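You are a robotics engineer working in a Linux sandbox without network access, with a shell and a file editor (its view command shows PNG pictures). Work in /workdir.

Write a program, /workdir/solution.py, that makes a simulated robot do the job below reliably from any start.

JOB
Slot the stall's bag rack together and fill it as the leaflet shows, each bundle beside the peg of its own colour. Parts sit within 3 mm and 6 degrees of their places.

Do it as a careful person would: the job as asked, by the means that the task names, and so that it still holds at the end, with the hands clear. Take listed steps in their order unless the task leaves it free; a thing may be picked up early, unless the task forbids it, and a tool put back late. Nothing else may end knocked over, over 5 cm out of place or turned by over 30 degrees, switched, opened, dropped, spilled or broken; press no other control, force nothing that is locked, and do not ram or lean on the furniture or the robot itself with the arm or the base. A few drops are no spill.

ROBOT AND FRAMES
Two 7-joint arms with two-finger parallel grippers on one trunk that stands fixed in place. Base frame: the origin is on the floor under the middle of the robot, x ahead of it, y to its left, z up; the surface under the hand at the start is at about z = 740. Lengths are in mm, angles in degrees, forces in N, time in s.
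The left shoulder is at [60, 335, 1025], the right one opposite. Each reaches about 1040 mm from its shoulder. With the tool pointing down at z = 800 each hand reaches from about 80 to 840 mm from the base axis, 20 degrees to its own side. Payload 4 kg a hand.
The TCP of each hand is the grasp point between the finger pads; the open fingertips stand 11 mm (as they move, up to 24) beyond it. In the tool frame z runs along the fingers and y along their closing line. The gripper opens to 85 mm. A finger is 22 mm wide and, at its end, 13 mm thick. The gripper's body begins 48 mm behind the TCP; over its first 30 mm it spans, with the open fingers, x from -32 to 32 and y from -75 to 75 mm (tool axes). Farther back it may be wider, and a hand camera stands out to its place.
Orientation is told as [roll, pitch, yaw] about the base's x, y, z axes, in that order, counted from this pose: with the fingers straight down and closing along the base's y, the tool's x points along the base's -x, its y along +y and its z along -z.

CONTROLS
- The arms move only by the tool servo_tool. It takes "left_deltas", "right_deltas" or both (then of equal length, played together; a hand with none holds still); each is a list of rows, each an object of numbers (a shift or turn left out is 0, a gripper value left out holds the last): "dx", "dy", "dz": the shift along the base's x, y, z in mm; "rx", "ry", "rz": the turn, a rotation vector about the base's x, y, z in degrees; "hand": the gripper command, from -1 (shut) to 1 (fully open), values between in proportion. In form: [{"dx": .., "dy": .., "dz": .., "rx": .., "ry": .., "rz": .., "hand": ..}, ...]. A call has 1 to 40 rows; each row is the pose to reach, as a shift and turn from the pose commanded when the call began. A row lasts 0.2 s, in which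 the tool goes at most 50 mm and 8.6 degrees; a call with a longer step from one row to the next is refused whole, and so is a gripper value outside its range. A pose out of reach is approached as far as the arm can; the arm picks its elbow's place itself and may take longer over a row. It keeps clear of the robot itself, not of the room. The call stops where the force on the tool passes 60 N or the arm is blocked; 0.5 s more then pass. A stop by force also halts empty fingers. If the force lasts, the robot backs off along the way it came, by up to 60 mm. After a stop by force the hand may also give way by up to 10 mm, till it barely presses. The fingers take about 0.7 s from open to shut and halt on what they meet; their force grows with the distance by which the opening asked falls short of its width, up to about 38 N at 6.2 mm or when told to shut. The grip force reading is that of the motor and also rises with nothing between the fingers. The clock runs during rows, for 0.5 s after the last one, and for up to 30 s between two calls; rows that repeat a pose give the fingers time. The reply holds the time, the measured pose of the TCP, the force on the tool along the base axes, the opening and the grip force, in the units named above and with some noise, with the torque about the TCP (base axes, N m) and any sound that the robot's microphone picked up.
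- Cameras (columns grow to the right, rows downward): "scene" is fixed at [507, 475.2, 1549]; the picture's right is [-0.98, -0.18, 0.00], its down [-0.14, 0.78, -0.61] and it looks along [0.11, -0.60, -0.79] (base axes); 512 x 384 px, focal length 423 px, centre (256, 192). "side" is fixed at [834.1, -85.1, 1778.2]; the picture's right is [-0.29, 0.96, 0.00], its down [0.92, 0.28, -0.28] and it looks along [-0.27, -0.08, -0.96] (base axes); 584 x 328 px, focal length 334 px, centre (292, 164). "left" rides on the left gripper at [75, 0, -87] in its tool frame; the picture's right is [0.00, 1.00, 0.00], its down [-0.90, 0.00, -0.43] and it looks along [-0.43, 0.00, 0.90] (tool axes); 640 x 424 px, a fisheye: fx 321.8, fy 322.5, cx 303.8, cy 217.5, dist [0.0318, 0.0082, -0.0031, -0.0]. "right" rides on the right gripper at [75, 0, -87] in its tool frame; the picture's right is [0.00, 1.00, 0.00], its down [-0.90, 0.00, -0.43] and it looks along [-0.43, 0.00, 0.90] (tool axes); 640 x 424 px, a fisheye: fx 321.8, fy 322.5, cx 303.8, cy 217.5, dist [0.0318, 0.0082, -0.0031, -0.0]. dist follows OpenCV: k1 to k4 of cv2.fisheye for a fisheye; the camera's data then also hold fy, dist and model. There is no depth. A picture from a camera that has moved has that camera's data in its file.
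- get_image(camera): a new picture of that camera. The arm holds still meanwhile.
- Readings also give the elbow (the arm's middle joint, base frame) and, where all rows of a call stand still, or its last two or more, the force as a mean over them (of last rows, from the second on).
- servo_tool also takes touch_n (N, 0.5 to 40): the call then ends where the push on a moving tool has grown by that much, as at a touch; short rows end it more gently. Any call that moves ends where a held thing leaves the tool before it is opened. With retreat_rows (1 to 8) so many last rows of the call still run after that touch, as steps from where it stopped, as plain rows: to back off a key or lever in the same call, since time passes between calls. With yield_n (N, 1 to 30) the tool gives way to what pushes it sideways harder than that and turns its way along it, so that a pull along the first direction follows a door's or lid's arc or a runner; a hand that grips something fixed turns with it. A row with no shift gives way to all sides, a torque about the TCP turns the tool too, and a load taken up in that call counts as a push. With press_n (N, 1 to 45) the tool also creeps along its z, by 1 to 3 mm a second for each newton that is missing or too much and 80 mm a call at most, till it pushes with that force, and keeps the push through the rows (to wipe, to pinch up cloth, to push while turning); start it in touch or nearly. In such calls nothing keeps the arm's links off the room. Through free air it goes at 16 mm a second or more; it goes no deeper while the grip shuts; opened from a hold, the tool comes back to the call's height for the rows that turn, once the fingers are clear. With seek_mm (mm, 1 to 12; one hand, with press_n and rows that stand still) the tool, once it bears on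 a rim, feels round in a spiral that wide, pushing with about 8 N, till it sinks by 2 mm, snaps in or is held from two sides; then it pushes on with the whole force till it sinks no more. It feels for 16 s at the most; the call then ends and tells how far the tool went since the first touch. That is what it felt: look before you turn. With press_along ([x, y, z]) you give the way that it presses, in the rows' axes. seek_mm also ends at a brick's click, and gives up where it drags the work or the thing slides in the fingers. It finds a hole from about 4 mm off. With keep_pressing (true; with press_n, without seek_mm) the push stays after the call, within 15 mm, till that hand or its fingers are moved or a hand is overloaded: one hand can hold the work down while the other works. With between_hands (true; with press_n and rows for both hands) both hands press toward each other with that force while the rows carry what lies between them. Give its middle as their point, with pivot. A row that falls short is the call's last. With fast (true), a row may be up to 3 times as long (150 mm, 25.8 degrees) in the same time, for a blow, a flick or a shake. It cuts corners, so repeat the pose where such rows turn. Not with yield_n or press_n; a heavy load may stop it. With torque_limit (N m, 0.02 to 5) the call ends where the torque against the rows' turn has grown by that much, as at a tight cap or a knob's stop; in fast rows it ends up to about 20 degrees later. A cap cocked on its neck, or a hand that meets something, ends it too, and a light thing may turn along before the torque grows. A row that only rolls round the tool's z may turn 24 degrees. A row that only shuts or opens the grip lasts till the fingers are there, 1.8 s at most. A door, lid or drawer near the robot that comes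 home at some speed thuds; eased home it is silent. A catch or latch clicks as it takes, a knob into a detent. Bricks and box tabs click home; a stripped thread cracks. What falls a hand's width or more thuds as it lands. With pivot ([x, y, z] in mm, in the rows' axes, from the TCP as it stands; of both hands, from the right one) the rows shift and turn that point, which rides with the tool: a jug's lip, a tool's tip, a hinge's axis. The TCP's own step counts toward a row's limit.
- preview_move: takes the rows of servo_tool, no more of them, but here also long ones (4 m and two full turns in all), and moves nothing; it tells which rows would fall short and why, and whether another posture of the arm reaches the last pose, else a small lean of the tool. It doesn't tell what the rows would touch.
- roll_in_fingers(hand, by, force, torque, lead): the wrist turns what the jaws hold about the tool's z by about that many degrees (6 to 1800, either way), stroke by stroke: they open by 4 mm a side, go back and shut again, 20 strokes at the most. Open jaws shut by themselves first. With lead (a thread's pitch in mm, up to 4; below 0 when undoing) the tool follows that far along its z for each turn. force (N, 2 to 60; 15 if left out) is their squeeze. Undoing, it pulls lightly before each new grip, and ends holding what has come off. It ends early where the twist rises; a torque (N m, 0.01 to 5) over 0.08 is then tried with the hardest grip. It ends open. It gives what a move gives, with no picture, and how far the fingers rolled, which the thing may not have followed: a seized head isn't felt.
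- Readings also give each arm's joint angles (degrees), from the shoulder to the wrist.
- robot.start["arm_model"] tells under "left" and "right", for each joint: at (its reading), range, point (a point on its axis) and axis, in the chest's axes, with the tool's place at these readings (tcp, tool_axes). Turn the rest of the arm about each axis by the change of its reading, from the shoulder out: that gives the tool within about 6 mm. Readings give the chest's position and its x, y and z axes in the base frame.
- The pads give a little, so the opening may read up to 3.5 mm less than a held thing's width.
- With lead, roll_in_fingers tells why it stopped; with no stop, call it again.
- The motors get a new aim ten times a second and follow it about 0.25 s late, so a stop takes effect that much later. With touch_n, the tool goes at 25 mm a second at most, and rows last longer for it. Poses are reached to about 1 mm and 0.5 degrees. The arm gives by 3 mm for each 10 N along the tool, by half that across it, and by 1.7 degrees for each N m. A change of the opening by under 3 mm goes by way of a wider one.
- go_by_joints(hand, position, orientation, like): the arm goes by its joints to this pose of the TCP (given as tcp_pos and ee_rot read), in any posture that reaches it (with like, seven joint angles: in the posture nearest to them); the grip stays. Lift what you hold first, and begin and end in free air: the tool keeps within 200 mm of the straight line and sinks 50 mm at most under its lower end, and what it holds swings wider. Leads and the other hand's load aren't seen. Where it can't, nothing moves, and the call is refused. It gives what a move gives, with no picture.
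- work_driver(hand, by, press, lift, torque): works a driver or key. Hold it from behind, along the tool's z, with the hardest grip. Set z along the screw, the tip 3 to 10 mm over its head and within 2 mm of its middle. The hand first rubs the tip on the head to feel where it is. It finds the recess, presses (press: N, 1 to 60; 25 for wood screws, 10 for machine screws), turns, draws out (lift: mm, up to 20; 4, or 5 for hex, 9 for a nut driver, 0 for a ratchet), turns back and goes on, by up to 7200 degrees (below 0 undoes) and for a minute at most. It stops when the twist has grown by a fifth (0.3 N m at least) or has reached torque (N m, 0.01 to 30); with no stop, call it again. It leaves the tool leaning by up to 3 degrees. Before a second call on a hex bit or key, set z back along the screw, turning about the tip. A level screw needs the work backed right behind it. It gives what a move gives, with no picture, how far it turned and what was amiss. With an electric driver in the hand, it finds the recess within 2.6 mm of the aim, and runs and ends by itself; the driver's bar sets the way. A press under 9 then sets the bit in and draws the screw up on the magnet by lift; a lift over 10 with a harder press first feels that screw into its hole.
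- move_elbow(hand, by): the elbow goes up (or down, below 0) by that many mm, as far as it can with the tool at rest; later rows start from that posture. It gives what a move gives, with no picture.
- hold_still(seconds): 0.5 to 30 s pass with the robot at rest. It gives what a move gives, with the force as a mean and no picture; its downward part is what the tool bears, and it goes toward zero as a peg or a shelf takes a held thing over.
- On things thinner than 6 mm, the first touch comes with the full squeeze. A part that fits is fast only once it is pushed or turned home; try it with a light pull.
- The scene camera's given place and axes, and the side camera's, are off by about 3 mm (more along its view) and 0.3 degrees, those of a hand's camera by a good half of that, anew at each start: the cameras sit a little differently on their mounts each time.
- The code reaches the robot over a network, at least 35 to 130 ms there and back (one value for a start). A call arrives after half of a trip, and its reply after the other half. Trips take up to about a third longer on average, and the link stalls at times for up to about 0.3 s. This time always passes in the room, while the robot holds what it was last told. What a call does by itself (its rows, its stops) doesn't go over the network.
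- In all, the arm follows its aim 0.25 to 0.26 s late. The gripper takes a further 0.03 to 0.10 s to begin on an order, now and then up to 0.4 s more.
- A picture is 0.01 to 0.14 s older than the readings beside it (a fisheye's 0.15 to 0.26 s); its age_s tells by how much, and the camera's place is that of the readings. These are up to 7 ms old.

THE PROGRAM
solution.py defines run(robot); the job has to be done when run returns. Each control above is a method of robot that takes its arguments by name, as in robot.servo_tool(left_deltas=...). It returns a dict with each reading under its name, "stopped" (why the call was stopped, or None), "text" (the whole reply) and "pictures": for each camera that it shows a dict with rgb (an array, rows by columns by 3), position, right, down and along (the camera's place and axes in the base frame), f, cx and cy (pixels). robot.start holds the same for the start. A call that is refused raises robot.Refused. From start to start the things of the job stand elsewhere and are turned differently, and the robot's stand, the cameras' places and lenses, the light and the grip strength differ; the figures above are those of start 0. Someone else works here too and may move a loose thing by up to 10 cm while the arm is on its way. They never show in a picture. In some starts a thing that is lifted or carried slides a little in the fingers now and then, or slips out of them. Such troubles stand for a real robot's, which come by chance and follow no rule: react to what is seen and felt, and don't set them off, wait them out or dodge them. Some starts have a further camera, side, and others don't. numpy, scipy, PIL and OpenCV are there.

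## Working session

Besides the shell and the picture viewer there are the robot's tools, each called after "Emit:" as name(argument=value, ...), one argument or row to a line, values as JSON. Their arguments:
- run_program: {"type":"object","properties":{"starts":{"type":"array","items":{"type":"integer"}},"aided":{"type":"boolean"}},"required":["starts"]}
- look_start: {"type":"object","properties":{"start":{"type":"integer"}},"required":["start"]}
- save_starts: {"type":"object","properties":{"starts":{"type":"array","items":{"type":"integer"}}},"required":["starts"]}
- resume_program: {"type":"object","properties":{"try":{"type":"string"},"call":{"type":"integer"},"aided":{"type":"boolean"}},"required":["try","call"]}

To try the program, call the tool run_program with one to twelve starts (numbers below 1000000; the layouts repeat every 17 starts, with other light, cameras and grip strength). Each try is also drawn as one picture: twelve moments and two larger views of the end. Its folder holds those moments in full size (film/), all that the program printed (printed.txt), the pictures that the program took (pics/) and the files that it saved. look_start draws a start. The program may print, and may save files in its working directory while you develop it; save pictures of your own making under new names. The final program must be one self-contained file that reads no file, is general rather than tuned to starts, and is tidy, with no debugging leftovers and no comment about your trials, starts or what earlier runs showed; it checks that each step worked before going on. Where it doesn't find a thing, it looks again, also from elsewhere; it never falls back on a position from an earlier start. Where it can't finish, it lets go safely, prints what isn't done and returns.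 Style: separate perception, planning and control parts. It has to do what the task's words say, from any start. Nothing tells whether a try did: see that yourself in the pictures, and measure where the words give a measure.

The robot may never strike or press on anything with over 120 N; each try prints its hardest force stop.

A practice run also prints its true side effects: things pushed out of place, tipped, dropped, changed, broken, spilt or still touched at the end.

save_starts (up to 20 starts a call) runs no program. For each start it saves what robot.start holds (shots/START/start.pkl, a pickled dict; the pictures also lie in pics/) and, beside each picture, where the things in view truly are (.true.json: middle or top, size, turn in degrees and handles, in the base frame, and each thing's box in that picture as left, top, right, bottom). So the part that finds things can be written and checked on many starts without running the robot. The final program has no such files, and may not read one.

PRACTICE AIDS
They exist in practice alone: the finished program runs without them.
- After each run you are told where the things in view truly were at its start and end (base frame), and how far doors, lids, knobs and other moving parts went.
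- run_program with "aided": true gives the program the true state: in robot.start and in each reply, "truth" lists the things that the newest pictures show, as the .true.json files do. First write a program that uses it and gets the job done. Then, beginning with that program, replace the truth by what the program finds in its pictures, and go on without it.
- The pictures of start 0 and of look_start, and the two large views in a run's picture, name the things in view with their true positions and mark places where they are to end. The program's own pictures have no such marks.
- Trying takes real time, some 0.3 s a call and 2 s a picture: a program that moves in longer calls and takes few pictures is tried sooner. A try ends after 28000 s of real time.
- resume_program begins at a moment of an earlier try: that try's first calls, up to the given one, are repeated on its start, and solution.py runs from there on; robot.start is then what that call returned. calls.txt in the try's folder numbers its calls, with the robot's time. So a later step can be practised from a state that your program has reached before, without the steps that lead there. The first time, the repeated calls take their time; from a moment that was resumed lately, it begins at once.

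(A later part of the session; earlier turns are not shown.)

```bash
cd /workdir; cat src/55_plan.py
```

```text
def route(arm, start, goal, body, obstacles, other_arm, spin):
    """A way up, across and down that keeps the body (boxes in the tool frame) clear, as three legs."""
    ends = np.array([start, goal])
    clear_ends, apart = body.gaps(ends, obstacles), min(40.0, arm.gaps(ends[:1], body, other_arm)[0] - 5)
    reach = length(body.corners()[:, :2]).max()
    best, best_slack = None, -4.0
    for height in np.arange(min(start[2, 3], goal[2, 3]), 1140, 15.0):
        a, b = (shift(z=max(height - end[2, 3], 0)) @ end for end in ends)
        across = arm.between(a, b, np.linspace(0, 1, 41), spin)
        legs = [arm.pulled_in(leg) for leg in (line(start, a, 8), across, line(b, goal, 8))]
        path = np.concatenate(legs)
        needed = np.full(len(path), 24.0)
        for end, clear in zip(ends, clear_ends):
            strayed = length(place_of(path - end)[:, :2]) + reach * length(path[:, :3, 0] - end[:3, 0])
            needed = np.minimum(needed, clear - 1 + 0.4 * strayed)
        slack = (body.gaps(path, obstacles) - needed).min()
        if (slack > best_slack and arm.margin(path[8:-8], strict=False).min() > 0
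                and arm.gaps(path, body, other_arm).min() > apart):
            best, best_slack = legs, slack
            if slack >= 0:
                break
    return best


def eyes_round(target, away, slopes):
    """Points on rings above a target, at some angles from the vertical."""
    return np.array([apply(level(*target, azimuth) @ turn(Y, slope), away * Z)
                     for slope in slopes for azimuth in range(0, 360, 20)])


def poses_seeing(eye, target):
    """Tool poses that put the hand's camera at an eye point, with the target in view and clear of the fingers."""
    toward = swing(-Z, target - eye)
    turns = (Rotation.from_rotvec(np.repeat([[0.0], [0.35], [0.7], [1.0]], 18, 0) * toward, degrees=True)
             * Rotation.from_rotvec(np.tile(np.arange(0, 360, 20), 4)[:, None] * Z, degrees=True))
    poses = np.tile(np.eye(4), (len(turns), 1, 1))
    poses[:, :3, :3] = turns.as_matrix() @ DOWN[:3, :3]
    poses[:, :3, 3] = eye - poses[:, :3, :3] @ place_of(CAMERA_MOUNT)
    return poses[in_view(poses, target)]


def in_view(tools, target):
    cameras = tools @ CAMERA_MOUNT
    right, down, along = np.einsum('ni,nij->jn', target - place_of(cameras), cameras[:, :3, :3])
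    return (abs(right) < 0.5 * along) & (down > -0.42 * along) & (down < 0.03 * along)


def insight(shape, pose, eye, blockers, freedoms):
    """How firmly the edges that an eye sees pin down some of a thing's six freedoms (an information matrix)."""
    lines = shape.edges(apply(inv(pose), eye))
    lines = lines[~blockers.hide(eye, apply(pose, lines[:, :3]))]
    sight = lines[:, :3] - apply(inv(pose), eye)
    normals = np.cross(unit(sight), lines[:, 3:]) * (300 / length(sight))[:, None]
    rows = np.c_[normals, np.cross(lines[:, :3], normals) / shape.size.max() * 2][:, freedoms]
    return rows.T @ rows


# ======================================================================================================
# Planning: grasps and moves
# ======================================================================================================

class Grasps:
    """The ways to hold a kind of part, as tool poses in its frame, and the turns that leave it looking the same."""

    def __init__(self, width, openings, release, choices, turns=(0, 180)):
        self.width, self.openings, self.release = width, openings, release
        self.poses = np.array([shift(x, 0, z) @ turn(Z, yaw) @ turn(Y, tilt) @ DOWN @ shift(z=bite - finger_reach(width))
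                               for x, z, yaw, tilt, bite, _ in choices])
        self.costs = np.array([choice[-1] for choice in choices])
        self.symmetries = np.array([turn(Z, degrees) for degrees in turns])


def plate_grasps(shape, offsets):
    """Grasps on the top edge, best near the first offset, where the camera also sees the plate's end."""
    thickness, top = shape.size[1], shape.size[2] / 2
    return Grasps(thickness, (22.0, 30.0), thickness + 10,
                  [(x, top - depth, 0, tilt, 12, 0.04 * abs(x - offsets[0]) + abs(tilt - 2) / 12 + (24 - depth) / 3)
                   for x in offsets for depth in (24, 14, 12, 9, 6) for tilt in (0, -10, 10, -20, 20, -30, 30, -40, 40, 50)])


GRASPS = {
    SIDE: plate_grasps(SIDE, (-24, 0, 24)),
    WALL: plate_grasps(WALL, (-22, 0, 22)),
    SIGN: plate_grasps(SIGN, (-20, 0, 20, 40)),
    POST: Grasps(16.0, (28.0, 36.0), 26.0,
                 [(0, z, yaw, tilt, 12, 0.07 * abs(tilt) + (z - 44) / 3)
                  for z in (44, 54) for yaw in (0, 90) for tilt in range(-40, 51, 10)]),
    BUNDLE: Grasps(34.0, (41.0, 46.0, 54.0, 68.0), 40.0,
                   [(x, 57.5 - depth, 0, tilt, 6, 0.06 * abs(x) + 0.08 * abs(tilt) + 0.75 * (28 - depth))
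                    for x in (0, -20, 20, -40, 40) for tilt in (0, -12, 12, -24, 24, 36) for depth in (16, 22, 28)]),
    PEG: Grasps(19.0, (26.0, 32.0), 26.0,
                [(side * x, z, 0, side * tilt, bite, cost) for side in (1, -1) for x, z, tilt, bite, cost in (
                    (0, 4, 0, 10, 0), (0, 4, 6, 10, 0), (0, 4, 10, 9, 0.2), (0, 3, 15, 8, 0.5), (4.5, 4, 0, 10, 0.7),
                    (4.5, 4, 5, 10, 0.7), (5.5, 5, -2.5, 9, 1.5), (0, 1, 30, 4, 2), (0, -0.4, 45, 1, 3), (0, 2.4, 60, 3.5, 3), (0, 3, 75, 5.5, 2),
                    (0, 0, 90, 8, 1), (0, 5, 90, 8, 2), (0, -5, 90, 8, 2), (0, -3, 105, 5.5, 2), (0, -2.4, 120, 3.5, 3),
                    (0, 0.4, 135, 1, 3))], range(0, 360, 15))}


def clearance_cost(gaps):
    return np.where(gaps > 0, 10 / np.maximum(gaps, 1.5) - 1 + 12 * np.maximum(1.5 - gaps, 0), np.inf)


@dataclass
class Option:
    """One end of a move: the part's pose as gripped (in the frame of its place), the opening and any drop."""
    local: np.ndarray
    opening: float
    drop: float


@dataclass
class Move:
    part: Part
    arm: Arm
    grasp: np.ndarray
    pick: Option
    target: Place
    put: Option
    cost: float


def cost_of(chain):
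    return sum(move.cost + 12 for move in chain) if chain else np.inf


class Planner:
    """Chooses hands, grasps and stops on the way for the scene as it is known."""

    def __init__(self, scene, arms):
        self.scene, self.arms = scene, arms
        self.wear = {(part, arm): np.zeros(len(GRASPS[part.shape].poses)) for part in scene.parts for arm in arms}

    def tried(self, move):
        """Make a grasp dearer, so that a move which has to be made again is made another way."""
        self.wear[move.part, move.arm] += 1.5 * (GRASPS[move.part.shape].poses == move.grasp).all((1, 2))

    def variants(self, part, place, picking):
        """The part's poses in the grip at a place, with their costs and drops.

        A loose plate or bundle can be tipped over by the closing fingers, which brings a far one within reach, and
        a bundle can be let go a little above its seat, where the fingers have no room to go down with it.
        """
        shape, local = part.shape, place.local
        choices = [(local, 0.0, 0.0)]
        upright = self.scene.pose(place)[2, 2] > 0.95
        if picking and upright and (shape, place.frame) == (BUNDLE, 'table'):
            pivot = shift(z=10)
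            choices += [(shift(z=abs(lean) / 8) @ local @ pivot @ turn(X, lean) @ inv(pivot), 6 + abs(lean) / 2, 0.0)
                        for lean in (-21, -14, -7, 7, 14, 21)]
        elif picking and place.frame == 'stand':
            pivot = shift(z=7 - shape.size[2] / 2)
            foot = level(*place_of(local @ pivot), yaw_of(local))
            choices = [(foot @ turn(X, lean) @ inv(pivot), abs(lean), 0.0) for lean in (0, -2.5, 2.5, -4.5, 4.5)]
        elif not picking and shape is BUNDLE and place.depth:
            choices += [(local, 1 + 0.5 * drop, drop) for drop in np.arange(9.0, 40.0, 3.0)]
        return [(pose @ turned, cost, drop) for pose, cost, drop in choices for turned in GRASPS[shape].symmetries]

    def options(self, part, place, arm, picking, ignored=(), poses=None):
        """For each of the part's grasps, the cost of its best use at a place (or infinity), and that use."""
        grasps, frame = GRASPS[part.shape], self.scene.frames[place.frame]
        variants = self.variants(part, place, picking)
        poses = grasps.poses if poses is None else poses
        tools = np.array([shift(z=drop) @ frame @ local for local, _, drop in variants])[:, None] @ poses
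        margins = np.minimum(arm.margin(tools), arm.margin(shift(z=place.depth + 12) @ tools))
        costs = (np.array([cost for _, cost, _ in variants])[:, None] + 0.08 * np.maximum(45 - margins, 0)
                 + 0.03 * np.maximum(angle(tools[..., :3, 2], -Z) - 45, 0) + 0.01 * np.maximum(-arm.sign * tools[..., 1, 3], 0))
        costs[(margins < 1) | (tools[..., 2, 2] > (-0.94 if place.snug and not picking else -0.3))] = np.inf
        others = self.scene.obstacles([part, *ignored]).near(place_of(self.scene.pose(place)), 420)
        live = np.isfinite(costs)
        costs[live] += clearance_cost(gripper_boxes(grasps.width).gaps(tools[live], others, 10.0))
        live = np.isfinite(costs)
        itself = part.shape.boxes.at(self.scene.pose(place)) if picking and part.shape is not PEG else Boxes()
        widths = np.array(grasps.openings if picking else [grasps.release])
        gaps = np.array([np.minimum(gripper_boxes(width).gaps(tools[live], others + itself, 10.0),
                                    (width - grasps.width) / 2 if picking else 10.0) for width in widths])
        openings = np.zeros(costs.shape)
        openings[live] = widths[gaps.argmax(0)]
        costs[live] += clearance_cost(gaps.max(0))
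        best = costs.argmin(0)
        return costs.min(0), [Option(variants[v][0], openings[v, g], variants[v][2]) for g, v in enumerate(best)]

    def put_with(self, part, arm, grasp, places):
        """The best of some places, with its option, for a part that is held by a grasp; None if there is none."""
        found = [(*self.options(part, place, arm, False, poses=grasp[None]), place) for place in places]
        costs, options, place = min(found, key=lambda entry: entry[0][0], default=([np.inf], None, None))
        return (place, options[0]) if np.isfinite(costs[0]) else None

    def moves(self, part, stops, ignored=()):
        """The cheapest chain of moves that takes a part to one of the last stops, by way of the earlier ones.

        The stops are given as lists of places; the search takes in one more list at a time, from the last.
        """
        known = {}

        def at(place, arm, picking):
            if (place, arm, picking) not in known:
                known[place, arm, picking] = self.options(part, place, arm, picking, ignored)
            return known[place, arm, picking]

        def hop(source, target):
            found = []
            for arm in self.arms:
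                pick_costs, picks = at(source, arm, True)
                if np.isfinite(pick_costs).any():
                    put_costs, puts = at(target, arm, False)
                    costs = pick_costs + put_costs + GRASPS[part.shape].costs + self.wear[part, arm]
                    g = costs.argmin()
                    if np.isfinite(costs[g]):
                        found.append(Move(part, arm, GRASPS[part.shape].poses[g], picks[g], target, puts[g], costs[g]))
            return min(found, key=lambda move: move.cost, default=None)

        def cheapest(source, onward):
            return min(([move, *rest] for target, rest in onward if (move := hop(source, target))),
                       key=cost_of, default=None)

        if not any(np.isfinite(at(part.place, arm, True)[0]).any() for arm in self.arms):
            return None
        onward = [(place, []) for place in stops[-1]]
        for places in stops[-2::-1]:
            if (chain := cheapest(part.place, onward)) and cost_of(chain) < 45:
                return chain
            onward += [(place, chain) for place in places if (chain := cheapest(place, onward))]
        return cheapest(part.place, onward)

    def free_places(self, part, yaws):
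        """For each arm and yaw, the two nearest places on the bare table that have room round them."""
        scene = self.scene
        points, room = scene.table
        here = place_of(scene.pose(part.place) if part.place else scene.frames['rack'])
        obstacles = scene.boxes([part])
        if part.shape is BUNDLE:
            busy = [PEG.boxes.at(scene.pose(peg.place)) for peg in scene.all(PEG) if peg.place]
            busy += [scene.FIXTURES[name].boxes.at(scene.frames[name]) for name in ('rack', 'stand')]
            obstacles += sum(busy, Boxes()).grown(65)
        rest = shift(z=PEG.RADIUS) @ turn(Y, 90) if part.shape is PEG else shift(z=part.shape.size[2] / 2)
        spots = points[(room > 30) & (points[:, :2] % 10 == 0).all(1)]
        spots = spots[np.argsort(length(spots - here))]
        found = []
        for yaw, arm in itertools.product(yaws, self.arms):
            poses = np.tile(level(0, 0, 0, yaw) @ rest, (len(spots), 1, 1))
            poses[:, :3, 3] += spots
            above = np.tile(turn(Z, 180) @ DOWN, (len(spots), 1, 1))
            above[:, :3, 3] = spots + 140 * Z
            poses = poses[arm.margin(above) > 0]
            corners = apply(poses, part.shape.boxes.corners())[..., :2]
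            cells = np.clip(np.round((corners - points[0, :2]) / 5), 0, (points[-1, :2] - points[0, :2]) / 5).astype(int)
            poses = poses[room.reshape(-1, int(np.ptp(points[:, 0]) / 5) + 1)[cells[..., 1], cells[..., 0]].min(1) > 12]
            poses = poses[part.shape.boxes.gaps(poses, obstacles, 80.0) > (70 if part.shape is PEG else 28)]
            for _ in range(2):
                found += [Place('table', pose) for pose in poses[:1]]
                poses = poses[(length(place_of(poses)[:, None] - place_of(poses[:1])) > 70).all(1)]
        return found

    def stops_for(self, part):
        """Where a part can be set down to be gripped anew, as lists in the order in which it would pass them."""
        scene = self.scene
        bare = not any(other.seat or scene.on_rack(other) for other in scene.parts if other is not part)
        if part.shape is PEG:
            on_base = [Place('rack', level(0, y, PEG.RADIUS, yaw) @ turn(Y, 90))
                       for yaw in range(0, 360, 90) for y in (-50, 30)]
            in_sockets = [Place('rack', shift(x, POST_Y, PEG.HALF), SOCKET_DEPTH) for x in (-POST_X, POST_X)]
            in_bar = [Place('bar', shift(x, 0, PEG.HALF), SOCKET_DEPTH, True) for x in BAR_HOLES]
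            return [on_base if bare else self.free_places(part, range(0, 360, 90)), scene.vacant(in_sockets),
                    scene.vacant(in_bar)]
        if part.shape is BUNDLE:
            on_base = [Place('rack', level(0, y, BUNDLE.size[2] / 2)) for y in (-50, 0)]
            return [on_base if bare else [], self.free_places(part, (0, 90))]
        if part.shape is POST:
            return [scene.vacant([Place('bar', post_in_bar(np.eye(4), x), SOCKET_DEPTH) for x in BAR_POSTS])]
        height = STAND_FLOOR + part.shape.size[2] / 2
        return [scene.vacant([Place('stand', shift(0, y, height), SOCKET_DEPTH) for y in scene.slots])]

    def chain(self, part, stops):
        """The moves that bring a part to one of the last stops, led by any that clear bundles out of its way."""
        best = self.moves(part, stops)
        if cost_of(best) < 40 * len(best or ()):
            return best
        here = place_of(self.scene.pose(part.place))
        loose = [other for other in self.scene.all(BUNDLE) if other is not part and other.place and not other.seat
                 and BUNDLE.boxes.at(self.scene.pose(other.place)).distances(here[None]).min() < 110]
        aside = {other: self.moves(other, self.stops_for(other)) for other in loose}
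        for count in (1, 2, 3):
            for blockers in itertools.combinations([other for other in loose if aside[other]], count):
                if rest := self.moves(part, stops, blockers):
                    best = min(best, [move for other in blockers for move in aside[other]] + rest, key=cost_of)
        return best

    def to_seat(self, part):
        """A chain of moves into the rack; of like seats the farthest is filled first, so as not to hide the others."""
        seats = sorted(self.scene.open_seats(part), key=lambda seat: -round(self.scene.pose(seat)[0, 3] / 30))
        return self.chain(part, [*self.stops_for(part), seats[:1]])

    def next_move(self):
        """What to do next, by the leaflet's order; None if there is no way on.

        Stray things are first taken off the rack, and fallen pegs are stood in the bar while the bare base still
        leaves room to turn them.
        """
        scene = self.scene
        todo = [part for part in scene.due() if part.place]
        strays = [part for part in scene.parts if not part.seat and part not in todo and scene.on_rack(part)]
        fallen = [peg for peg in scene.all(PEG) if peg.place and scene.pose(peg.place)[2, 2] < 0.9
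                  and not any(part.seat for part in scene.parts)]
        for parts in (strays, fallen):
            if chain := min((self.chain(part, self.stops_for(part)) for part in parts), key=cost_of, default=None):
                return chain[0]
        for parts in [[part for part in todo if scene.on_rack(part)], *([part] for part in todo if part.shape is BUNDLE), todo]:
            if chain := min(map(self.to_seat, parts), key=cost_of, default=None):
                return chain[0]
        return None

    def lookouts(self, hands, eyes, spot):
        """Poses that see a spot from one of some eye points, best first, for hands given with their arms and poses."""
        obstacles = self.scene.obstacles() + Boxes.spanning((0, 1500, -1500, 1500, TABLE, TABLE + 150))
        target, found = np.r_[spot[:2], TABLE + 50], []
        for (hand, arm, present), eye in itertools.product(hands, eyes):
            poses = poses_seeing(eye, target)
            poses = poses[arm.margin(poses) > 15]
            poses = poses[gripper_boxes(85).gaps(poses, obstacles, 40.0) > 30]
            if len(poses):
                effort = (length(place_of(poses - present)) / 1500 + length((poses - present)[:, :3, 0]) / 8
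                          + np.maximum(60 - arm.margin(poses), 0) / 200 - arm.sign * spot[1] / 500
                          + length(eye - eyes.mean(0)) / 300)
                found.append((effort.min(), hand, poses[effort.argmin()]))
        return [(hand, pose) for _, hand, pose in sorted(found, key=lambda entry: entry[0])]

    def watchposts(self, arm, present, part, pose, tool, working):
        """Poses from which an idle hand's camera adds most to the working hand's own view of a part, best first."""
        blockers = self.scene.boxes([part]) + working
        target = place_of(pose) - 0.3 * part.shape.size[2] * Z
        freedoms = sliding_freedoms(inv(tool) @ pose)
        own = insight(part.shape, pose, place_of(tool @ CAMERA_MOUNT), blockers, freedoms) + 0.05 * np.eye(freedoms.sum())
        obstacles = self.scene.obstacles() + Boxes.spanning((0, 1500, -1500, 1500, TABLE, TABLE + 110))
        swept = sum((working.at(shift(z=z)) for z in (-110, -55, 15)), Boxes())
        body, found = gripper_boxes(85), []
        choices = [poses_seeing(eye, target) for eye in eyes_round(target, 320, (30, 45, 58))]
        for poses in [present[None][in_view(present[None], target)], *choices]:
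            poses = poses[arm.margin(poses) > 20]
            poses = poses[body.gaps(poses, obstacles, 40.0) > 30]
            poses = poses[arm.gaps(poses, body, swept) > 50]
            if len(poses):
                seen = insight(part.shape, pose, place_of(poses[0] @ CAMERA_MOUNT), blockers, freedoms)
                effort = (length(place_of(poses - present)) / 1500 + length((poses - present)[:, :3, 0]) / 8
                          + np.maximum(60 - arm.margin(poses), 0) / 200)
                merit = np.log(np.linalg.eigvalsh(own + seen)[0]) - effort.min() + 0.3 * (effort.min() < 0.02)
                found.append((merit, poses[effort.argmin()]))
        return [pose for _, pose in sorted(found, key=lambda entry: -entry[0])]
```

```bash
cd /workdir; cat src/60_control.py src/70_job.py
```

```text
# ======================================================================================================
# Control
# ======================================================================================================

class Setback(Exception):
    """A step did not work out; the job plans anew."""


class Lost(Setback):
    """Something is not where it was thought to be; the job looks over the table before it plans anew."""


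class Hand:
    """One hand: its readings, its camera, what it holds and its basic moves."""

    def __init__(self, robot, side):
        self.robot, self.side, self.readings = robot, side, robot.start
        self.arm = Arm(side, robot.start['arm_model'][side], np.array(robot.start['chest position']))
        self.mount = CAMERA_MOUNT
        self.other = None
        self.part = None
        self.grip = np.eye(4)         # the held part's pose in the tool frame
        self.pose = self.measured()   # the tool's pose, with the readings' noise averaged over the last free moves
        self.averaged = 1

    def reading(self, name):
        return np.array(self.readings[f'{self.side}_{name}'], float)

    def measured(self):
        roll, pitch, yaw = self.reading('ee_rot')
        return shift(*self.reading('tcp_pos')) @ turn(Z, yaw) @ turn(Y, pitch) @ turn(X, roll) @ DOWN

    @property
    def width(self):
        return float(self.reading('width'))

    @property
    def spin(self):
        return -self.arm.sign * self.reading('joint angles')[6]

    def holds(self, shape):
        return -min(3.5, 0.6 * GRASPS[shape].width) < self.width - GRASPS[shape].width < 3

    def body(self, width=None):
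        """The hand with what it holds, in the tool frame."""
        return gripper_boxes(width or self.width) + (self.part.shape.boxes.at(self.grip) if self.part else Boxes())

    def boxes(self):
        """The room that the hand and its arm take up."""
        elbow, wrist = self.reading('elbow'), apply(self.pose, -self.arm.hand * Z)
        return (gripper_boxes(self.width).at(self.pose) + Boxes.bar(wrist, elbow, 45)
                + Boxes.bar(elbow, self.arm.shoulder, 50))

    def shot_of(self, picture):
        return Shot(picture, self.boxes().grown(1.0) + self.other.boxes(), self.pose @ self.mount)

    def look(self):
        return self.shot_of(self.robot.get_image(camera=self.side)['pictures'][self.side])

    def servo(self, poses, opening=None, **options):
        """Play poses as the rows of one call; tells whether the hand got to the last of them."""
        start, rows = self.pose, []
        for pose in poses:
            six = np.r_[place_of(pose) - place_of(start), untwist(pose @ inv(start))[3:]]
            rows.append(dict(zip(('dx', 'dy', 'dz', 'rx', 'ry', 'rz'), np.round(six, 3).tolist())))
            if opening is not None:
                rows[-1]['hand'] = float(np.clip(opening / 42.5 - 1, -1, 1))
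        self.readings = self.other.readings = self.robot.servo_tool(**{f'{self.side}_deltas': rows}, **options)
        missed = untwist(inv(poses[-1]) @ self.measured())
        if self.readings['stopped'] or length(missed[:3]) > 3: print('   servo', self.side, missed.round(1), self.reading('wrist_force'), (self.readings['stopped'] or '')[:90])  # DBG
        free = not self.readings['stopped'] and 'press_n' not in options
        self.averaged = min(self.averaged + 1, 5) if free and length(missed[:3]) < 3.5 and length(missed[3:]) < 1.5 else 1
        self.pose = poses[-1] @ twist(missed / self.averaged)
        return free and length(missed[:3]) < 6 and length(missed[3:]) < 3

    @property
    def wound_up(self):
        """Whether the shoulder is turned the other way round, where its first joint soon runs out of range."""
        first, second = self.reading('joint angles')[:2]
        return abs(first) > 95 or second < -30

    def unwind(self):
        """Take the usual posture, with the tool back at its present pose."""
        self.readings = self.other.readings = self.robot.go_by_joints(
            hand=self.side, position=self.reading('tcp_pos').tolist(), orientation=self.reading('ee_rot').tolist(),
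            like=[-15, 15, 0, 95, 0, 70, 0])
        self.pose, self.averaged = self.measured(), 1
        print('   unwound', self.side, self.reading('joint angles'), self.readings['stopped'])  # DBG

    def follow(self, legs, opening=None, mm=40.0, degrees=7.0, **options):
        """Follow finely sampled paths one after the other, coming to rest between them."""
        rows, last = [], self.pose
        for leg in legs:
            if distance(last, leg[-1]) > 0.05 or turned_between(np.array([last, *leg])).sum() > 0.05:
                rows += [*resample(np.array([last, *leg]), mm, degrees), leg[-1]]
                last = leg[-1]
        rows = np.array([*rows, last])
        turned = turned_between(np.array([self.pose, *rows])).cumsum()
        calls = np.maximum(np.arange(len(rows)) // 40, 0) if turned[-1] < 150 else (turned // 140).astype(int)
        parts = [piece for call in np.unique(calls)
                 for piece in np.array_split(rows[calls == call], (np.sum(calls == call) + 39) // 40)]
        return all(self.servo(piece, opening, **options) for piece in parts)

    def glide(self, goal, **options):
        """Go straight to a pose nearby."""
        return self.follow([self.arm.pulled_in(line(self.pose, goal))], **options)

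    def feel(self, goal, force, mm=5.0):
        """Go straight to a pose, gently, unless something pushes back with this force."""
        return self.glide(goal, mm=mm, degrees=2.0, touch_n=force)

    def rise(self, by, force=15.0):
        return self.feel(shift(z=by) @ self.pose, force)

    def seek(self, radius):
        """Feel round on a rim for the way in, and push down."""
        self.servo([self.pose] * 3, press_n=11.0, press_along=[0, 0, -1], seek_mm=radius)

    def open(self, width):
        self.servo([self.pose] * 2, width)

    def shut(self):
        self.open(0.0)


# ======================================================================================================
# The job
# ======================================================================================================

class Job:
    HOVERS = (50.0, 16.0)             # how far above its first possible contact a held part is looked at
    MOST_SETBACKS = 5

    def __init__(self, robot):
        self.robot = robot
        self.hands = self.left, self.right = Hand(robot, 'left'), Hand(robot, 'right')
        self.left.other, self.right.other = self.right, self.left
        self.scene = Scene()
        self.observer = Observer(self.scene)
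        self.planner = Planner(self.scene, [self.left.arm, self.right.arm])

    def hand_of(self, arm):
        return self.left if arm is self.left.arm else self.right

    # ---- getting about

    def way(self, hand, goal, opening=None):
        return route(hand.arm, hand.pose, hand.arm.pulled_in(goal[None])[0], hand.body(opening), self.scene.obstacles(),
                     hand.other.boxes(), hand.spin)

    def unwind(self, hand):
        if hand.wound_up and not hand.part and (aside := self.way(hand, hand.arm.parked())) and hand.follow(aside):
            hand.unwind()

    def travel(self, hand, goal, opening=None):
        """Take a hand to a pose by a clear way, sending the other hand aside if need be."""
        self.unwind(hand)
        legs = self.way(hand, goal, opening)
        if legs is None and (aside := self.way(hand.other, hand.other.arm.parked())):
            hand.other.follow(aside)
            legs = self.way(hand, goal, opening)
        if legs is None:
            raise Setback(f'no clear way for the {hand.side} hand')
        arrived = hand.follow(legs, opening)
        self.check_grip(hand)
        if not arrived:
            raise Setback(f'the {hand.side} hand fell short')

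    def check_grip(self, hand):
        if hand.part and not hand.holds(hand.part.shape):
            part, hand.part = hand.part, None
            self.scene.lose(part, hand.pose @ hand.grip)
            print('LOST', part, 'width', hand.width, 'at', place_of(hand.pose).round())  # DBG
            raise Lost(f'the {part} slipped out')

    # ---- looking

    def fixed_shots(self, pictures):
        arms = self.left.boxes() + self.right.boxes()
        return [Shot(picture, arms) for name, picture in pictures.items() if name not in ('left', 'right')]

    def tour(self, hand, stops):
        """Pictures from above, at stops given as x, y and yaw."""
        shots = []
        for x, y, yaw in stops:
            goal = level(x, y, TABLE + 250 + 130 * bool(hand.part), yaw) @ DOWN
            while hand.arm.margin(goal) < 10 and goal[0, 3] > 400:
                goal = shift(-10) @ goal
            self.travel(hand, goal, None if hand.part else 85.0)
            shots.append(hand.look())
        return shots

    def first_look(self):
        """Locate the hands' cameras on their mounts, and the base and the leaflet on the table."""
        pictures = self.robot.start['pictures']
        for hand in self.hands:
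            mount = camera_mount(pictures[hand.side], hand.pose)
            hand.mount = hand.mount if mount is None else mount
        shots = [hand.shot_of(pictures[hand.side]) for hand in self.hands] + self.fixed_shots(pictures)
        self.observer.find_rack(shots)
        if match := find_leaflet(shots, self.scene.frames['rack']):
            self.scene.frames['leaflet'] = match.pose
        return shots

    def survey(self, others=()):
        """Look over the whole table, and find anew all that is not yet seated."""
        scene = self.scene
        for hand in self.hands:
            if hand.pose[2, 3] < TABLE + 220:
                hand.glide(shift(z=TABLE + 240 - hand.pose[2, 3]) @ hand.pose)
        x, y, _ = place_of(scene.middle())
        shots = self.tour(self.left, [(x - 80, y + 250, 90), (x + 100, y + 250, 90), (x + 60, y + 230, 180), (x, y + 300, 270)])
        shots += self.tour(self.right, [(x, y - 60, 90), (x - 130, y - 350, 90), (x, y - 350, 90), (x + 130, y - 350, 90),
                                        (x + 120, y - 300, 180), (x + 100, y - 230, 270), (x - 80, y - 230, 270)])
        self.observer.find_rack(shots)
        self.observer.recheck(shots)
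        self.observer.find_missing(shots)
        print('missing', [str(part) for part in scene.parts if not part.place], list(scene.frames))  # DBG
        for part in scene.parts:
            if not part.place and not part.held and part.last is not None:
                self.observer.find_fallen(part, shots + self.circle(place_of(part.last)))
        scene.table = table_map([*others, *shots], scene.boxes())

    def circle(self, spot):
        """Pictures of a place on the table from all round."""
        shots = []
        hands = [hand for hand in self.hands if not hand.part]
        for eyes in np.split(eyes_round(np.r_[spot[:2], TABLE + 50], 330, (30,)), 6):
            for hand, pose in self.planner.lookouts([(hand, hand.arm, hand.pose) for hand in hands], eyes, spot)[:4]:
                try:
                    self.travel(hand, pose, 85.0)
                except Setback:
                    continue
                shots.append(hand.look())
                break
        return shots

    def watch(self, hand):
        """Bring the other hand to where it sees the part that this one holds; tells whether there is such a place."""
        watcher = hand.other
        self.unwind(watcher)
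        posts = self.planner.watchposts(watcher.arm, watcher.pose, hand.part, hand.pose @ hand.grip, hand.pose, hand.boxes())
        for post in posts[:6]:
            if distance(post, watcher.pose) < 0.01 and watcher.width > 80:
                return True
            if legs := self.way(watcher, post, 85.0):
                return watcher.follow(legs, 85.0)
        return False

    def look_at(self, hand, target, watched):
        """Pictures of a place from the working hand and the watching one, tied to the place's fixture."""
        shots = [hand.look()] + ([hand.other.look()] if watched else [])
        if target.frame not in ('rack', 'bar'):
            return shots
        held = hand.part.shape.boxes.at(hand.pose @ hand.grip).grown(1.0) if hand.part else Boxes()
        tied = self.observer.register(target.frame, shots, held)
        if not tied:
            raise Lost(f'the {target.frame} is not where it was')
        return tied

    # ---- one move

    def pick(self, hand, move):
        """Look at the part from above, grip it and lift it clear."""
        scene, part = self.scene, move.part
        planned, gripped = scene.pose(part.place), scene.frames[part.place.frame] @ move.pick.local
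        tool = gripped @ move.grasp
        height = max(45.0, TABLE + BUNDLE.size[2] + 40 - tool[2, 3])
        self.travel(hand, shift(z=height) @ tool, move.pick.opening)
        for above in (35.0, 0.0) if height > 75 else (0.0,):
            if not self.observer.confirm(part, [hand.look()]):
                scene.lose(part)
                raise Lost(f'the {part} is not where it was')
            goal = scene.pose(part.place) @ inv(planned) @ tool
            if distance(goal, tool) > 6 or length(untwist(inv(tool) @ goal)[3:]) > 12:
                raise Setback(f'the {part} has moved')
            hand.glide(shift(z=hand.pose[2, 3] - goal[2, 3] - 3) @ goal)
            if not hand.feel(shift(z=above) @ goal, 5.0) and distance(hand.pose, shift(z=above) @ goal) > 3:
                hand.rise(40.0)
                raise Lost(f'the fingers met something on their way to the {part}')
        hand.shut()
        if not hand.holds(part.shape):
            print('   width', hand.width)  # DBG
            hand.open(move.pick.opening)
            hand.rise(50.0)
            raise Lost(f'the fingers missed the {part}')
        grip, depth = inv(move.grasp), part.place.depth
        hand.part, hand.grip = part, grip @ twist(sliding_freedoms(grip) * untwist(move.grasp @ inv(hand.pose) @ goal @ grip))
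        part.place, part.seat, part.held = None, None, True
        lifted = hand.rise(depth + 10, 20.0)
        self.check_grip(hand)
        if not lifted:
            raise Setback(f'the {part} is stuck')

    def sight(self, hand, target, option, watched):
        """Measure the held part and its place; returns the tool's pose with the part in it, and whether it was seen."""
        shots = self.look_at(hand, target, watched)
        grip = self.observer.in_hand(hand.part, hand.pose, hand.grip, shots)
        hand.grip = hand.grip if grip is None else grip
        return self.scene.frames[target.frame] @ option.local @ inv(hand.grip), grip is not None

    def align(self, hand, target, option, height, watched):
        """Bring the held part to a height over its place, by sight; returns the tool's pose with the part in it."""
        goal = self.scene.frames[target.frame] @ option.local @ inv(hand.grip)
        for _ in range(3):
            hand.feel(shift(z=height) @ goal, 8.0)
            self.check_grip(hand)
            before, (goal, _) = goal, self.sight(hand, target, option, watched)
            change = untwist(inv(before) @ goal)
            print('   change', change.round(1))  # DBG
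            if length(change[:3]) < 4 and length(change[3:]) < 1.5:
                break
        return goal

    def lower(self, hand, goal, target, option):
        """Lower the held part to a tool pose, feeling for the way in where it bears early; tells whether it got there."""
        def short():
            return hand.pose[2, 3] - goal[2, 3]

        hand.feel(shift(z=max(target.depth, option.drop) + 6) @ goal, 6.0)
        if option.drop:
            return hand.feel(shift(z=option.drop) @ goal, 5.0, 3.0)
        hand.feel(shift(z=-12) @ goal, 5.0, 3.0)
        for _ in range(2):
            self.check_grip(hand)
            before = short()
            print('   short', round(short(), 1), (place_of(hand.pose) - place_of(goal)).round(1))  # DBG
            if before < 2.5 or not target.depth or (hand.part.shape is PEG and not target.snug):
                break
            hand.seek(3.0)
            print('   sought', round(short(), 1), (place_of(hand.pose) - place_of(goal)).round(1))  # DBG
            if short() > before - 2:
                break
        return short() < 3.5

    def put(self, hand, target, option):
        """Set the held part into a place, let go of it and check where it rests."""
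        scene, part = self.scene, hand.part
        high, low = max(target.depth, option.drop) + np.array(self.HOVERS)
        self.travel(hand, shift(z=high) @ scene.frames[target.frame] @ option.local @ inv(hand.grip))
        watched = self.watch(hand)
        for attempt in range(4):
            if attempt != 1:
                self.align(hand, target, option, high, watched)
            goal = self.align(hand, target, option, low, watched)
            if self.lower(hand, goal, target, option):
                goal, seen = self.sight(hand, target, option, watched)
                error = untwist(inv(shift(z=option.drop) @ goal @ hand.grip) @ hand.pose @ hand.grip)
                print('   home', seen, error.round(1))  # DBG
                if not target.depth or (length(error[:3]) < 5 and length(error[3:]) < 5):
                    break
            hand.rise(low - (hand.pose[2, 3] - goal[2, 3]), 25.0)
            self.check_grip(hand)
        else:
            raise Setback(f'the {part} does not go in')
        if part.shape in (SIDE, WALL, POST, SIGN) or target.snug:
            hand.feel(shift(z=-15) @ hand.pose, 9.0, 2.5)
        hand.open(option.opening)
        hand.part, part.held, part.place = None, False, Place(target.frame, option.local, target.depth)
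        hand.rise(45.0)
        if not self.observer.check_place(part, part.place, self.look_at(hand, target, watched)):
            scene.lose(part)
            raise Lost(f'the {part} is not where it was put')

    def put_away(self, hand, regrip):
        """Find a place for a part that is still held after a setback: its seat, or first one to grip it anew."""
        part = hand.part
        choices = self.planner.stops_for(part)[::-1]
        if part in self.scene.due():
            choices.insert(len(choices) if regrip else 0, self.scene.open_seats(part))
        for places in choices:
            if found := self.planner.put_with(part, hand.arm, inv(hand.grip), places):
                print('MOVE away', part, found[0].frame)  # DBG
                return self.put(hand, *found)
        raise Lost(f'there is no place for the {part}')

    # ---- the steps

    def carry_on(self, regrip):
        """Work through the leaflet's steps from the present state."""
        for hand in self.hands:
            if hand.part:
                self.put_away(hand, regrip)
        for _ in range(4 * len(self.scene.parts)):
            if not self.scene.due():
                return
            move = self.planner.next_move()
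            if move is None:
                raise Lost(f'no way was found to bring the {self.scene.due()[0]} into the rack')
            hand = self.hand_of(move.arm)
            print('MOVE', move.part, hand.side, move.target.frame, place_of(move.target.local).round(), round(move.cost), 'drop', move.put.drop, 't', self.left.readings['t'])  # DBG
            self.planner.tried(move)
            self.pick(hand, move)
            self.put(hand, move.target, move.put)

    def debug_hook(self):  # DBG
        if lost := [str(p) for p in self.scene.parts if not p.place and not p.held]:  # DBG
            raise RuntimeError(f'STOP missing {lost}')  # DBG

    def do(self):
        self.survey(self.first_look())
        setback = None
        for _ in range(self.MOST_SETBACKS):
            try:
                if isinstance(setback, Lost):
                    self.survey()
                    self.debug_hook()  # DBG
                self.carry_on(regrip=not isinstance(setback, Lost))
                break
            except Setback as error:
                if 'no way was' in str(error) and str(error) == str(setback): break  # DBG
                setback = error
                print('Setback:', setback)
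        for hand in self.hands:
            if not hand.part:
                self.travel(hand, hand.arm.parked(), 85.0)
        print('Not done:', [str(part) for part in self.scene.parts if not part.seat])


def run(robot):
    try:
        Job(robot).do()
    except Setback as setback:
        print('Not done:', setback)
```

```bash
cd /workdir/dev; cat rp.py; echo ------; cat k5.py; echo ------; cat wrap.py; echo ------; cat drop.py; echo -----; cat plan1.py; echo ------; cat dbg.py; echo -----; cat build.py d.sh ed.py
```

```text
from dbg import *
def loadlog(run):
    f=sorted(glob.glob(f'/workdir/runs/{run}*/log.pkl'))[-1] if not run.startswith('/') else run
    log=pickle.load(open(f,'rb'))
    for _,_,rep in log:
        for p in (rep.get('pictures') or {}).values(): p['rgb']=cv2.imdecode(p['rgb'],1)
    return log
class End(Exception): pass
class Replay:
    class Refused(Exception): pass
    def __init__(s,log,stop=None,strict=True): s.log=log; s.start=log[0][2]; s.i=0; s.stop=stop or len(log)-1; s.strict=strict
    def __getattr__(s,name):
        def call(**kw):
            if s.i>=s.stop: raise End
            s.i+=1; n,k,rep=s.log[s.i]
            if n!=name or set(k)!=set(kw) or (name=='get_image' and k!=kw): raise End(f'diverged at {s.i}: {n} {list(k)} vs {name} {list(kw)}')
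            return rep
        return call
def replay(run,stop=None,quiet=True):
    """job state just before call stop+1"""
    import builtins
    r=Replay(loadlog(run),stop); job=Job(r)
    sol.print=(lambda *a,**k:None) if quiet else (lambda *a,**k:builtins.print('[%d]'%r.i,*a))
    try: job.do()
    except End as e:
        if e.args: print(e)
    except Setback as e: print('Setback',e)
    sol.print=builtins.print
    return job,r
def calls(run,stop=None):
    """replay and collect every match_part call: (index, part, pose, shots, slack, blockers, span, match, kind, truth)"""
    import builtins,inspect
    r=Replay(loadlog(run),stop); job=Job(r); out=[]; orig=Observer.match_part
    def mp(self,part,pose,shots,slack,blockers,span=0.0):
        m=orig(self,part,pose,shots,slack,blockers,span)
        tr=[t for k in (r.i-1,r.i) for t in (r.log[k][2].get('truth') or [])] if r.log[r.i-1][0]=='get_image' else r.log[r.i][2].get('truth')
        out.append(dict(i=r.i,part=copy.copy(part),pose=pose,shots=shots,slack=slack,blockers=blockers,span=span,match=m,kind=inspect.stack()[1].function,truth=tr,look=self.scene.lookalikes(part) if part.shape is PEG else None,hands={h.side:h.pose for h in (job.left,job.right)},rack=self.scene.frames['rack']))
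        return m
    Observer.match_part=mp; sol.print=lambda *a,**k:None
    try: job.do()
    except (End,Setback) as e: print('end',r.i,e)
    Observer.match_part=orig; sol.print=builtins.print
    for c in out:
        c['shape']=c['part'].shape.name; c['colour']=c['part'].colour; del c['part']
    return out
SHAPES={s.name:s for s in (SIDE,WALL,SIGN,POST,BUNDLE,PEG)}
def show(c,poses=None,half=110,k=2,gamma=.8):
    ims=[]; shp=SHAPES[c['shape']]
    poses=poses or [c['match'].pose if c['match'] else c['pose']]
    for sh in c['shots']:
        u,v=sh.project(place_of(poses[0]))[0]; H,W=sh.rgb.shape[:2]; u=np.clip(u,half,W-half); v=np.clip(v,half,H-half)
        im=draw(sh,[(shp,p,col) for p,col in zip(poses,((0,255,255),(255,0,255)))],k=k,blockers=c['blockers'],crop=(u-half,u+half,v-half,v+half),gamma=gamma)
        im=cv2.resize(im,(int(2*half*k),)*2); cv2.putText(im,f"{c['i']} {c['kind']}",(5,18),0,.6,(255,255,0),2); ims.append(im)
    return ims
NAMES={'side':'slotted side','wall':'cross wall','sign':'stall sign','post':'sign post','peg':'marker peg','bundle':'bag bundle'}
def dataset(*runs):
    for run in runs:
        for c in pickle.load(open(f'/tmp/set_{run}.pkl','rb')):
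            c['run']=run; c['get']=lambda c=c:[Shot(s['pic'],s['boxes'],s['pose']) for s in c['shots']]
            ts=[t for t in c['truth'] or [] if NAMES[c['shape']] in t['name'] and (c['shape'] not in('peg','bundle') or c['colour'] in t['name'])]
            c['t']=min(ts,key=lambda t:length(t['centre']-place_of(c['pose'])),default=None)
            yield c
def terr(c,pose):
    t=c['t']
    if t is None or pose is None: return None
    ctr=apply(pose,[0,0,-7]) if c['shape']=='peg' else place_of(pose)
    return np.r_[(ctr-t['centre'])@pose[:3,:3],angle(pose[:3,2],Z)-t['tilt']]
def fmt(v): return '-' if v is None else '['+' '.join('%.1f'%x for x in v)+']'
def pose_of(rep,s):
    roll,pitch,yaw=rep[f'{s}_ee_rot']; return shift(*rep[f'{s}_tcp_pos'])@turn(Z,yaw)@turn(Y,pitch)@turn(X,roll)@DOWN
def rawlog(run): return pickle.load(open(sorted(glob.glob(f'/workdir/runs/{run}*/log.pkl'))[-1],'rb'))
def pic(log,i):
    p=dict(list(log[i][2]['pictures'].values())[0]); p['rgb']=cv2.imdecode(p['rgb'],1); return p
def tr(log,i,name=''): return [t for t in log[i][2].get('truth') or [] if name in t['name']]
class Ev:
    def __init__(s,log,e,run): s.log,s.e,s.i,s.name,s.run=log,e,e['i'],e['name'],run
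    def unpack(s,v,scene):
        k=v[0]
        if k=='shot':
            p=dict(s.log[v[1][0]][2]['pictures'][v[1][1]]); p['rgb']=cv2.imdecode(p['rgb'],1)
            sh=Shot(p,Boxes(v[3],v[4]),v[2]); sh._i=v[1]; return sh
        if k=='part': return scene.parts[v[1]]
        if k=='boxes': return Boxes(v[1],v[2])
        if k=='place': return Place(**v[1])
        if k=='match': return Match(**v[1])
        if k=='shape': return SHAPES[v[1]]
        if k=='list': return [s.unpack(x,scene) for x in v[1]]
        return v[1]
    def scene(s,which='scene'):
        sc=Scene(); d=s.e[which]; sc.frames=dict(d['frames']); sc.slots=list(d['slots'])
        for p,(a,b,h) in zip(sc.parts,d['parts']): p.place=s.unpack(a,sc); p.seat=p.place if b[0]=='place' else None; p.held=h
        return sc
    def load(s):
        sc=s.scene(); return sc,Observer(sc),[s.unpack(a,sc) for a in s.e['args']]
    def part(s):
        return next((Scene().parts[a[1]] for a in s.e['args'] if a[0]=='part'),None)
    def truth(s,part,near):
        ts=[t for k in (s.i-1,s.i) for t in tr(s.log,k,NAMES[part.shape.name]) if part.shape not in (PEG,BUNDLE) or part.colour in t['name']]
        t=min(ts,key=lambda t:length(t['centre']-near),default=None)
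        return t if t and length(t['centre']-near)<40 else None
def events(runs,*names):
    for run in runs.split():
        log=rawlog(run)
        for e in pickle.load(open(sorted(glob.glob(f'/workdir/runs/{run}*'))[-1]+'/events.pkl','rb')):
            if not names or e['name'] in names: yield Ev(log,e,run)
R10='010_start5 010_start0 010_start13 010_start2 010_start3 010_start12'
------
from rp import *
for ev in events(sys.argv[1],'find_missing'):
    if ev.i<32:
        _,ob,args=ev.load(); shots=args[0]; sc=ev.scene('after')
        ts=sorted(tr(ev.log,0,'post'),key=lambda t:t['centre'][0]); true=np.array([ts[0]['centre'][0]-78,ts[0]['centre'][1],760])
        out=[]
        for s in shots[4:]:
            m=settle(BAR,level(*true,0),[s],sc.boxes(['bar']),6.0); out.append(fmt((place_of(m.pose)-true)[:2])+'%.1f'%m.support if m.count>25 else '-')
        mounts=[untwist(inv(CAMERA_MOUNT)@inv(pose_of(ev.log[s._i[0]-1][2],s._i[1]))@s.pose) for s in (shots[0],shots[-1])]
        p=ev.log[0][2]['pictures']['right']; given=Shot(dict(p,rgb=cv2.imdecode(p['rgb'],1))).pose
        print(ev.run,fmt(place_of(sc.frames['bar'])-true),*out,'| R',fmt(mounts[1]),'given',fmt(untwist(inv(CAMERA_MOUNT)@inv(pose_of(ev.log[0][2],'right'))@given)))
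------


import pickle, traceback, time
np.set_printoptions(precision=2, suppress=True, linewidth=200)
_run = run
EVENTS = []
def _pack(v, scene):
    if isinstance(v, Shot): return ('shot', v._i, v.pose, v.robot_boxes.poses, v.robot_boxes.halves)
    if isinstance(v, Part): return ('part', scene.parts.index(v))
    if isinstance(v, Boxes): return ('boxes', v.poses, v.halves)
    if isinstance(v, Place): return ('place', dict(v.__dict__))
    if isinstance(v, Match): return ('match', dict(v.__dict__))
    if isinstance(v, Shape): return ('shape', v.name)
    if isinstance(v, list): return ('list', [_pack(x, scene) for x in v])
    return ('raw', copy.deepcopy(v))
def _snap(scene):
    return dict(frames=dict(scene.frames), slots=list(scene.slots), parts=[(_pack(p.place, scene), _pack(p.seat, scene), p.held) for p in scene.parts])
def _spy(index):
    init = Shot.__init__
    def shot_init(self, picture, *a, **k):
        init(self, picture, *a, **k); self._i = picture.get('_i')
    Shot.__init__ = shot_init
    depth = [0]
    for name, f in list(vars(Observer).items()):
        if callable(f) and not name.startswith('_'):
            def g(self, *a, _f=f, _n=name, **k):
                e = None
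                if depth[0] == 0:
                    e = dict(i=index(), name=_n, args=[_pack(x, self.scene) for x in a], kw={n: _pack(x, self.scene) for n, x in k.items()}, scene=_snap(self.scene))
                    EVENTS.append(e)
                depth[0] += 1
                try: r = _f(self, *a, **k)
                finally: depth[0] -= 1
                if e: e['after'] = _snap(self.scene)
                return r
            setattr(Observer, name, g)
class Recorder:
    def __init__(s, robot):
        s._r = robot; s.start = robot.start; s.Refused = robot.Refused; s.log = []; s.log.append(('start', {}, s._slim(robot.start)))
    def _slim(s, rep):
        for k, p in (rep.get('pictures') or {}).items(): p['_i'] = (len(s.log), k)
        rep = dict(rep)
        if rep.get('pictures'):
            rep['pictures'] = {k: dict(p, rgb=cv2.imencode('.png', np.asarray(p['rgb'], np.uint8), [cv2.IMWRITE_PNG_COMPRESSION, 1])[1]) for k, p in rep['pictures'].items()}
        return rep
    def __getattr__(s, name):
        def call(**kw):
            rep = getattr(s._r, name)(**kw)
            s.log.append((name, kw, s._slim(rep)))
            return rep
        return call
def run(robot):
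    import builtins
    rec = Recorder(robot); out = open('dbg.txt', 'w')
    _spy(lambda: len(rec.log) - 1)
    def pr(*a, **k):
        builtins.print('[%d]' % (len(rec.log) - 1), *a, file=out, flush=True)
        if not str(a[0]).startswith(('  ', 'MOVE', 'missing')): builtins.print(*a)
    globals()['print'] = pr
    t0 = time.time()
    try:
        _run(rec)
    except Exception:
        pr('CRASH', traceback.format_exc()[-900:])
    finally:
        pr('real', round(time.time() - t0), 'cpu', round(time.process_time()), 'calls', len(rec.log))
        pickle.dump(rec.log, open('log.pkl', 'wb'))
        pickle.dump(EVENTS, open('events.pkl', 'wb'))
------


import os, random, resource
def _slot():
    try:
        os.makedirs('/tmp/slots', exist_ok=True)
        for i in range(100):
            try: os.mkdir(f'/tmp/slots/{i}'); return i
            except FileExistsError: pass
    except Exception: pass
    return random.randrange(100)
DROP = dict(plan=None, done=0, armed=None)
_pick, _servo = Job.pick, Hand.servo
def pick(self, hand, move):
    DROP['armed'] = None
    _pick(self, hand, move)
    if DROP['plan'] is None:
        DROP['slot'] = _slot(); DROP['plan'] = list(PLANS[DROP['slot'] % len(PLANS)]); print('PLAN', DROP['slot'], DROP['plan'])
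    part = move.part; n = sum(bool(p.seat) for p in self.scene.all(part.shape))
    for item in DROP['plan']:
        if item[0] == part.shape.name and n >= item[1] and move.target and any(distance(self.scene.pose(s), self.scene.pose(move.target)) < 1 for s in seats_for(part)):
            DROP['plan'].remove(item); DROP['armed'] = [hand, item[2]]; break
Job.pick = pick
_follow = Hand.follow
def servo(self, poses, opening=None, **options):
    a = DROP['armed']
    if a and a[0] is self and self.part and a[1] >= 1000:
        a[1] -= 1000
        if a[1] < len(poses):
            DROP['armed'] = None; k = a[1]; poses = poses[:k + 3]; start = self.pose; rows = []
            for j, pose in enumerate(poses):
                six = np.r_[place_of(pose) - place_of(start), untwist(pose @ inv(start))[3:]]
                rows.append(dict(zip(('dx', 'dy', 'dz', 'rx', 'ry', 'rz'), np.round(six, 3).tolist())))
                if j >= k: rows[-1]['hand'] = float(min(1, (self.width + 8) / 42.5 - 1))
            self.readings = self.other.readings = self.robot.servo_tool(**{f'{self.side}_deltas': rows})
            self.pose = self.measured(); self.averaged = 1
            _servo(self, [self.pose] * 2, 0.0)
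            print('DROPPED', self.part, 'row', k)
            return False
        a[1] += 1000 - len(poses)
    return _servo(self, poses, opening, **options)
def follow(self, legs, opening=None, mm=40.0, degrees=7.0, **options):
    a = DROP['armed']
    if a and a[0] is self and self.part and a[1] < 1000 and len(legs) == 3:
        n = 0; last = self.pose
        for leg in legs:
            if distance(last, leg[-1]) > 0.05: n += len(resample(np.array([last, *leg]), mm, degrees)) + 1; last = leg[-1]
        a[1] = 1000 + min(int(a[1] * n), n - 1)
    return _follow(self, legs, opening, mm, degrees, **options)
Hand.servo, Hand.follow = servo, follow
_run2 = run
def run(robot):
    _run2(robot)
    import builtins; builtins.print('rss', resource.getrusage(resource.RUSAGE_SELF).ru_maxrss // 1024)
-----
PLANS = [[('side', 0, .1), ('side', 1, .5), ('wall', 0, .3), ('wall', 0, .9)],
         [('wall', 0, .1), ('wall', 1, .5), ('wall', 2, .2), ('wall', 3, .95)],
         [('wall', 2, .7), ('wall', 3, .15), ('wall', 4, .35), ('post', 0, .2)],
         [('wall', 4, .95), ('post', 0, .1), ('post', 1, .6), ('sign', 0, .3), ('bundle', 0, .4)],
         [('post', 0, .5), ('post', 1, .95), ('sign', 0, .1), ('bundle', 0, .2), ('bundle', 1, .6)],
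         [('sign', 0, .7), ('bundle', 0, .1), ('bundle', 1, .5), ('bundle', 2, .75), ('bundle', 3, .3)],
         [('bundle', 0, .95), ('bundle', 1, .2), ('bundle', 2, .4), ('bundle', 3, .6)]]
def debug_hook(self):
    for p in self.scene.parts:
        if not p.place and not p.held:
            print('GIVEN UP', p); p.place = p.seat = Place('table', shift(2000, 2000 + 200 * self.scene.parts.index(p), 800))
    if not DROP['plan'] and DROP['plan'] is not None: raise RuntimeError('STOP')
Job.debug_hook = debug_hook
Job.MOST_SETBACKS = 8
_fast = Scene.fast
Scene.fast = lambda self, name: [p for p in _fast(self, name) if p.seat.frame == 'rack']
------
import sys; sys.path.insert(0,'/workdir/dev')
from sol import *
import sol, pickle, json, glob, time
from vw import grid, save, load
np.set_printoptions(precision=2,suppress=True,linewidth=200)
def draw(shot,items,k=2,blockers=Boxes(),crop=None,gamma=1):
    im=cv2.resize((255*(shot.rgb/255)**gamma).astype(np.uint8),None,fx=k,fy=k,interpolation=cv2.INTER_CUBIC)
    for it in items:
        shape,pose=it[:2]; col=it[2] if len(it)>2 else (0,255,255)
        l=edges_in_sight(shape,pose,shot,blockers)
        if not len(l): continue
        p,n,_=shot.edge_normals(apply(pose,l[:,:3]),l[:,3:]@pose[:3,:3].T)
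        for a,b in zip((p+.5)*k-.5,n):
            t=np.array([b[1],-b[0]])*1.5
            cv2.line(im,tuple(((a-t)*16).astype(int)),tuple(((a+t)*16).astype(int)),col,1,cv2.LINE_AA,4)
    if crop: im=im[int(crop[2]*k):int(crop[3]*k),int(crop[0]*k):int(crop[1]*k)]
    return im
def start(s): return pickle.load(open(f'/workdir/shots/{s}/start.pkl','rb'))
def truth(s):
    T={}
    for f in sorted(glob.glob(f'/workdir/shots/{s}/pics/*.true.json')):
        for t in json.load(open(f))['things']: T[(t['name'],tuple(t['centre']))]=t
    return list(T.values())
-----
import glob,sys
src=''.join(open(f).read() for f in sorted(glob.glob('/workdir/src/*.py')))
extra=''.join(open(f).read() for f in sys.argv[1:])
open('/workdir/solution.py','w').write(src.rstrip('\n')+'\n'+extra)
open('/workdir/dev/sol.py','w').write(src)
#!/bin/bash
# d.sh run from to  : compact debug lines
sed -e 's/array(//g; s/\])/]/g; s/  */ /g; s/\[ /[/g; s/ \]/]/g; s/\. /.0 /g; s/ ,/,/g; s/-0\.0/0/g; s/\b0\.0/0/g; s/the commanded pose.*//' /workdir/runs/$1*/dbg.txt | awk -F'[][]' -v a=${2:-0} -v b=${3:-99999} '$2>=a && $2<=b' | cut -c1-${W:-170}
import sys
def sub(f, a, b, n=1):
    p='/workdir/src/'+f; s=open(p).read()
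    assert s.count(a)>=1, (f, a)
    assert n!=1 or s.count(a)==1, ('many', f, a)
    open(p,'w').write(s.replace(a,b))
def between(f, a, b, new):
    """replace from the start of a up to (not including) b"""
    p='/workdir/src/'+f; s=open(p).read()
    i=s.index(a); j=s.index(b,i+1) if b else len(s)
    open(p,'w').write(s[:i]+new+s[j:])
```

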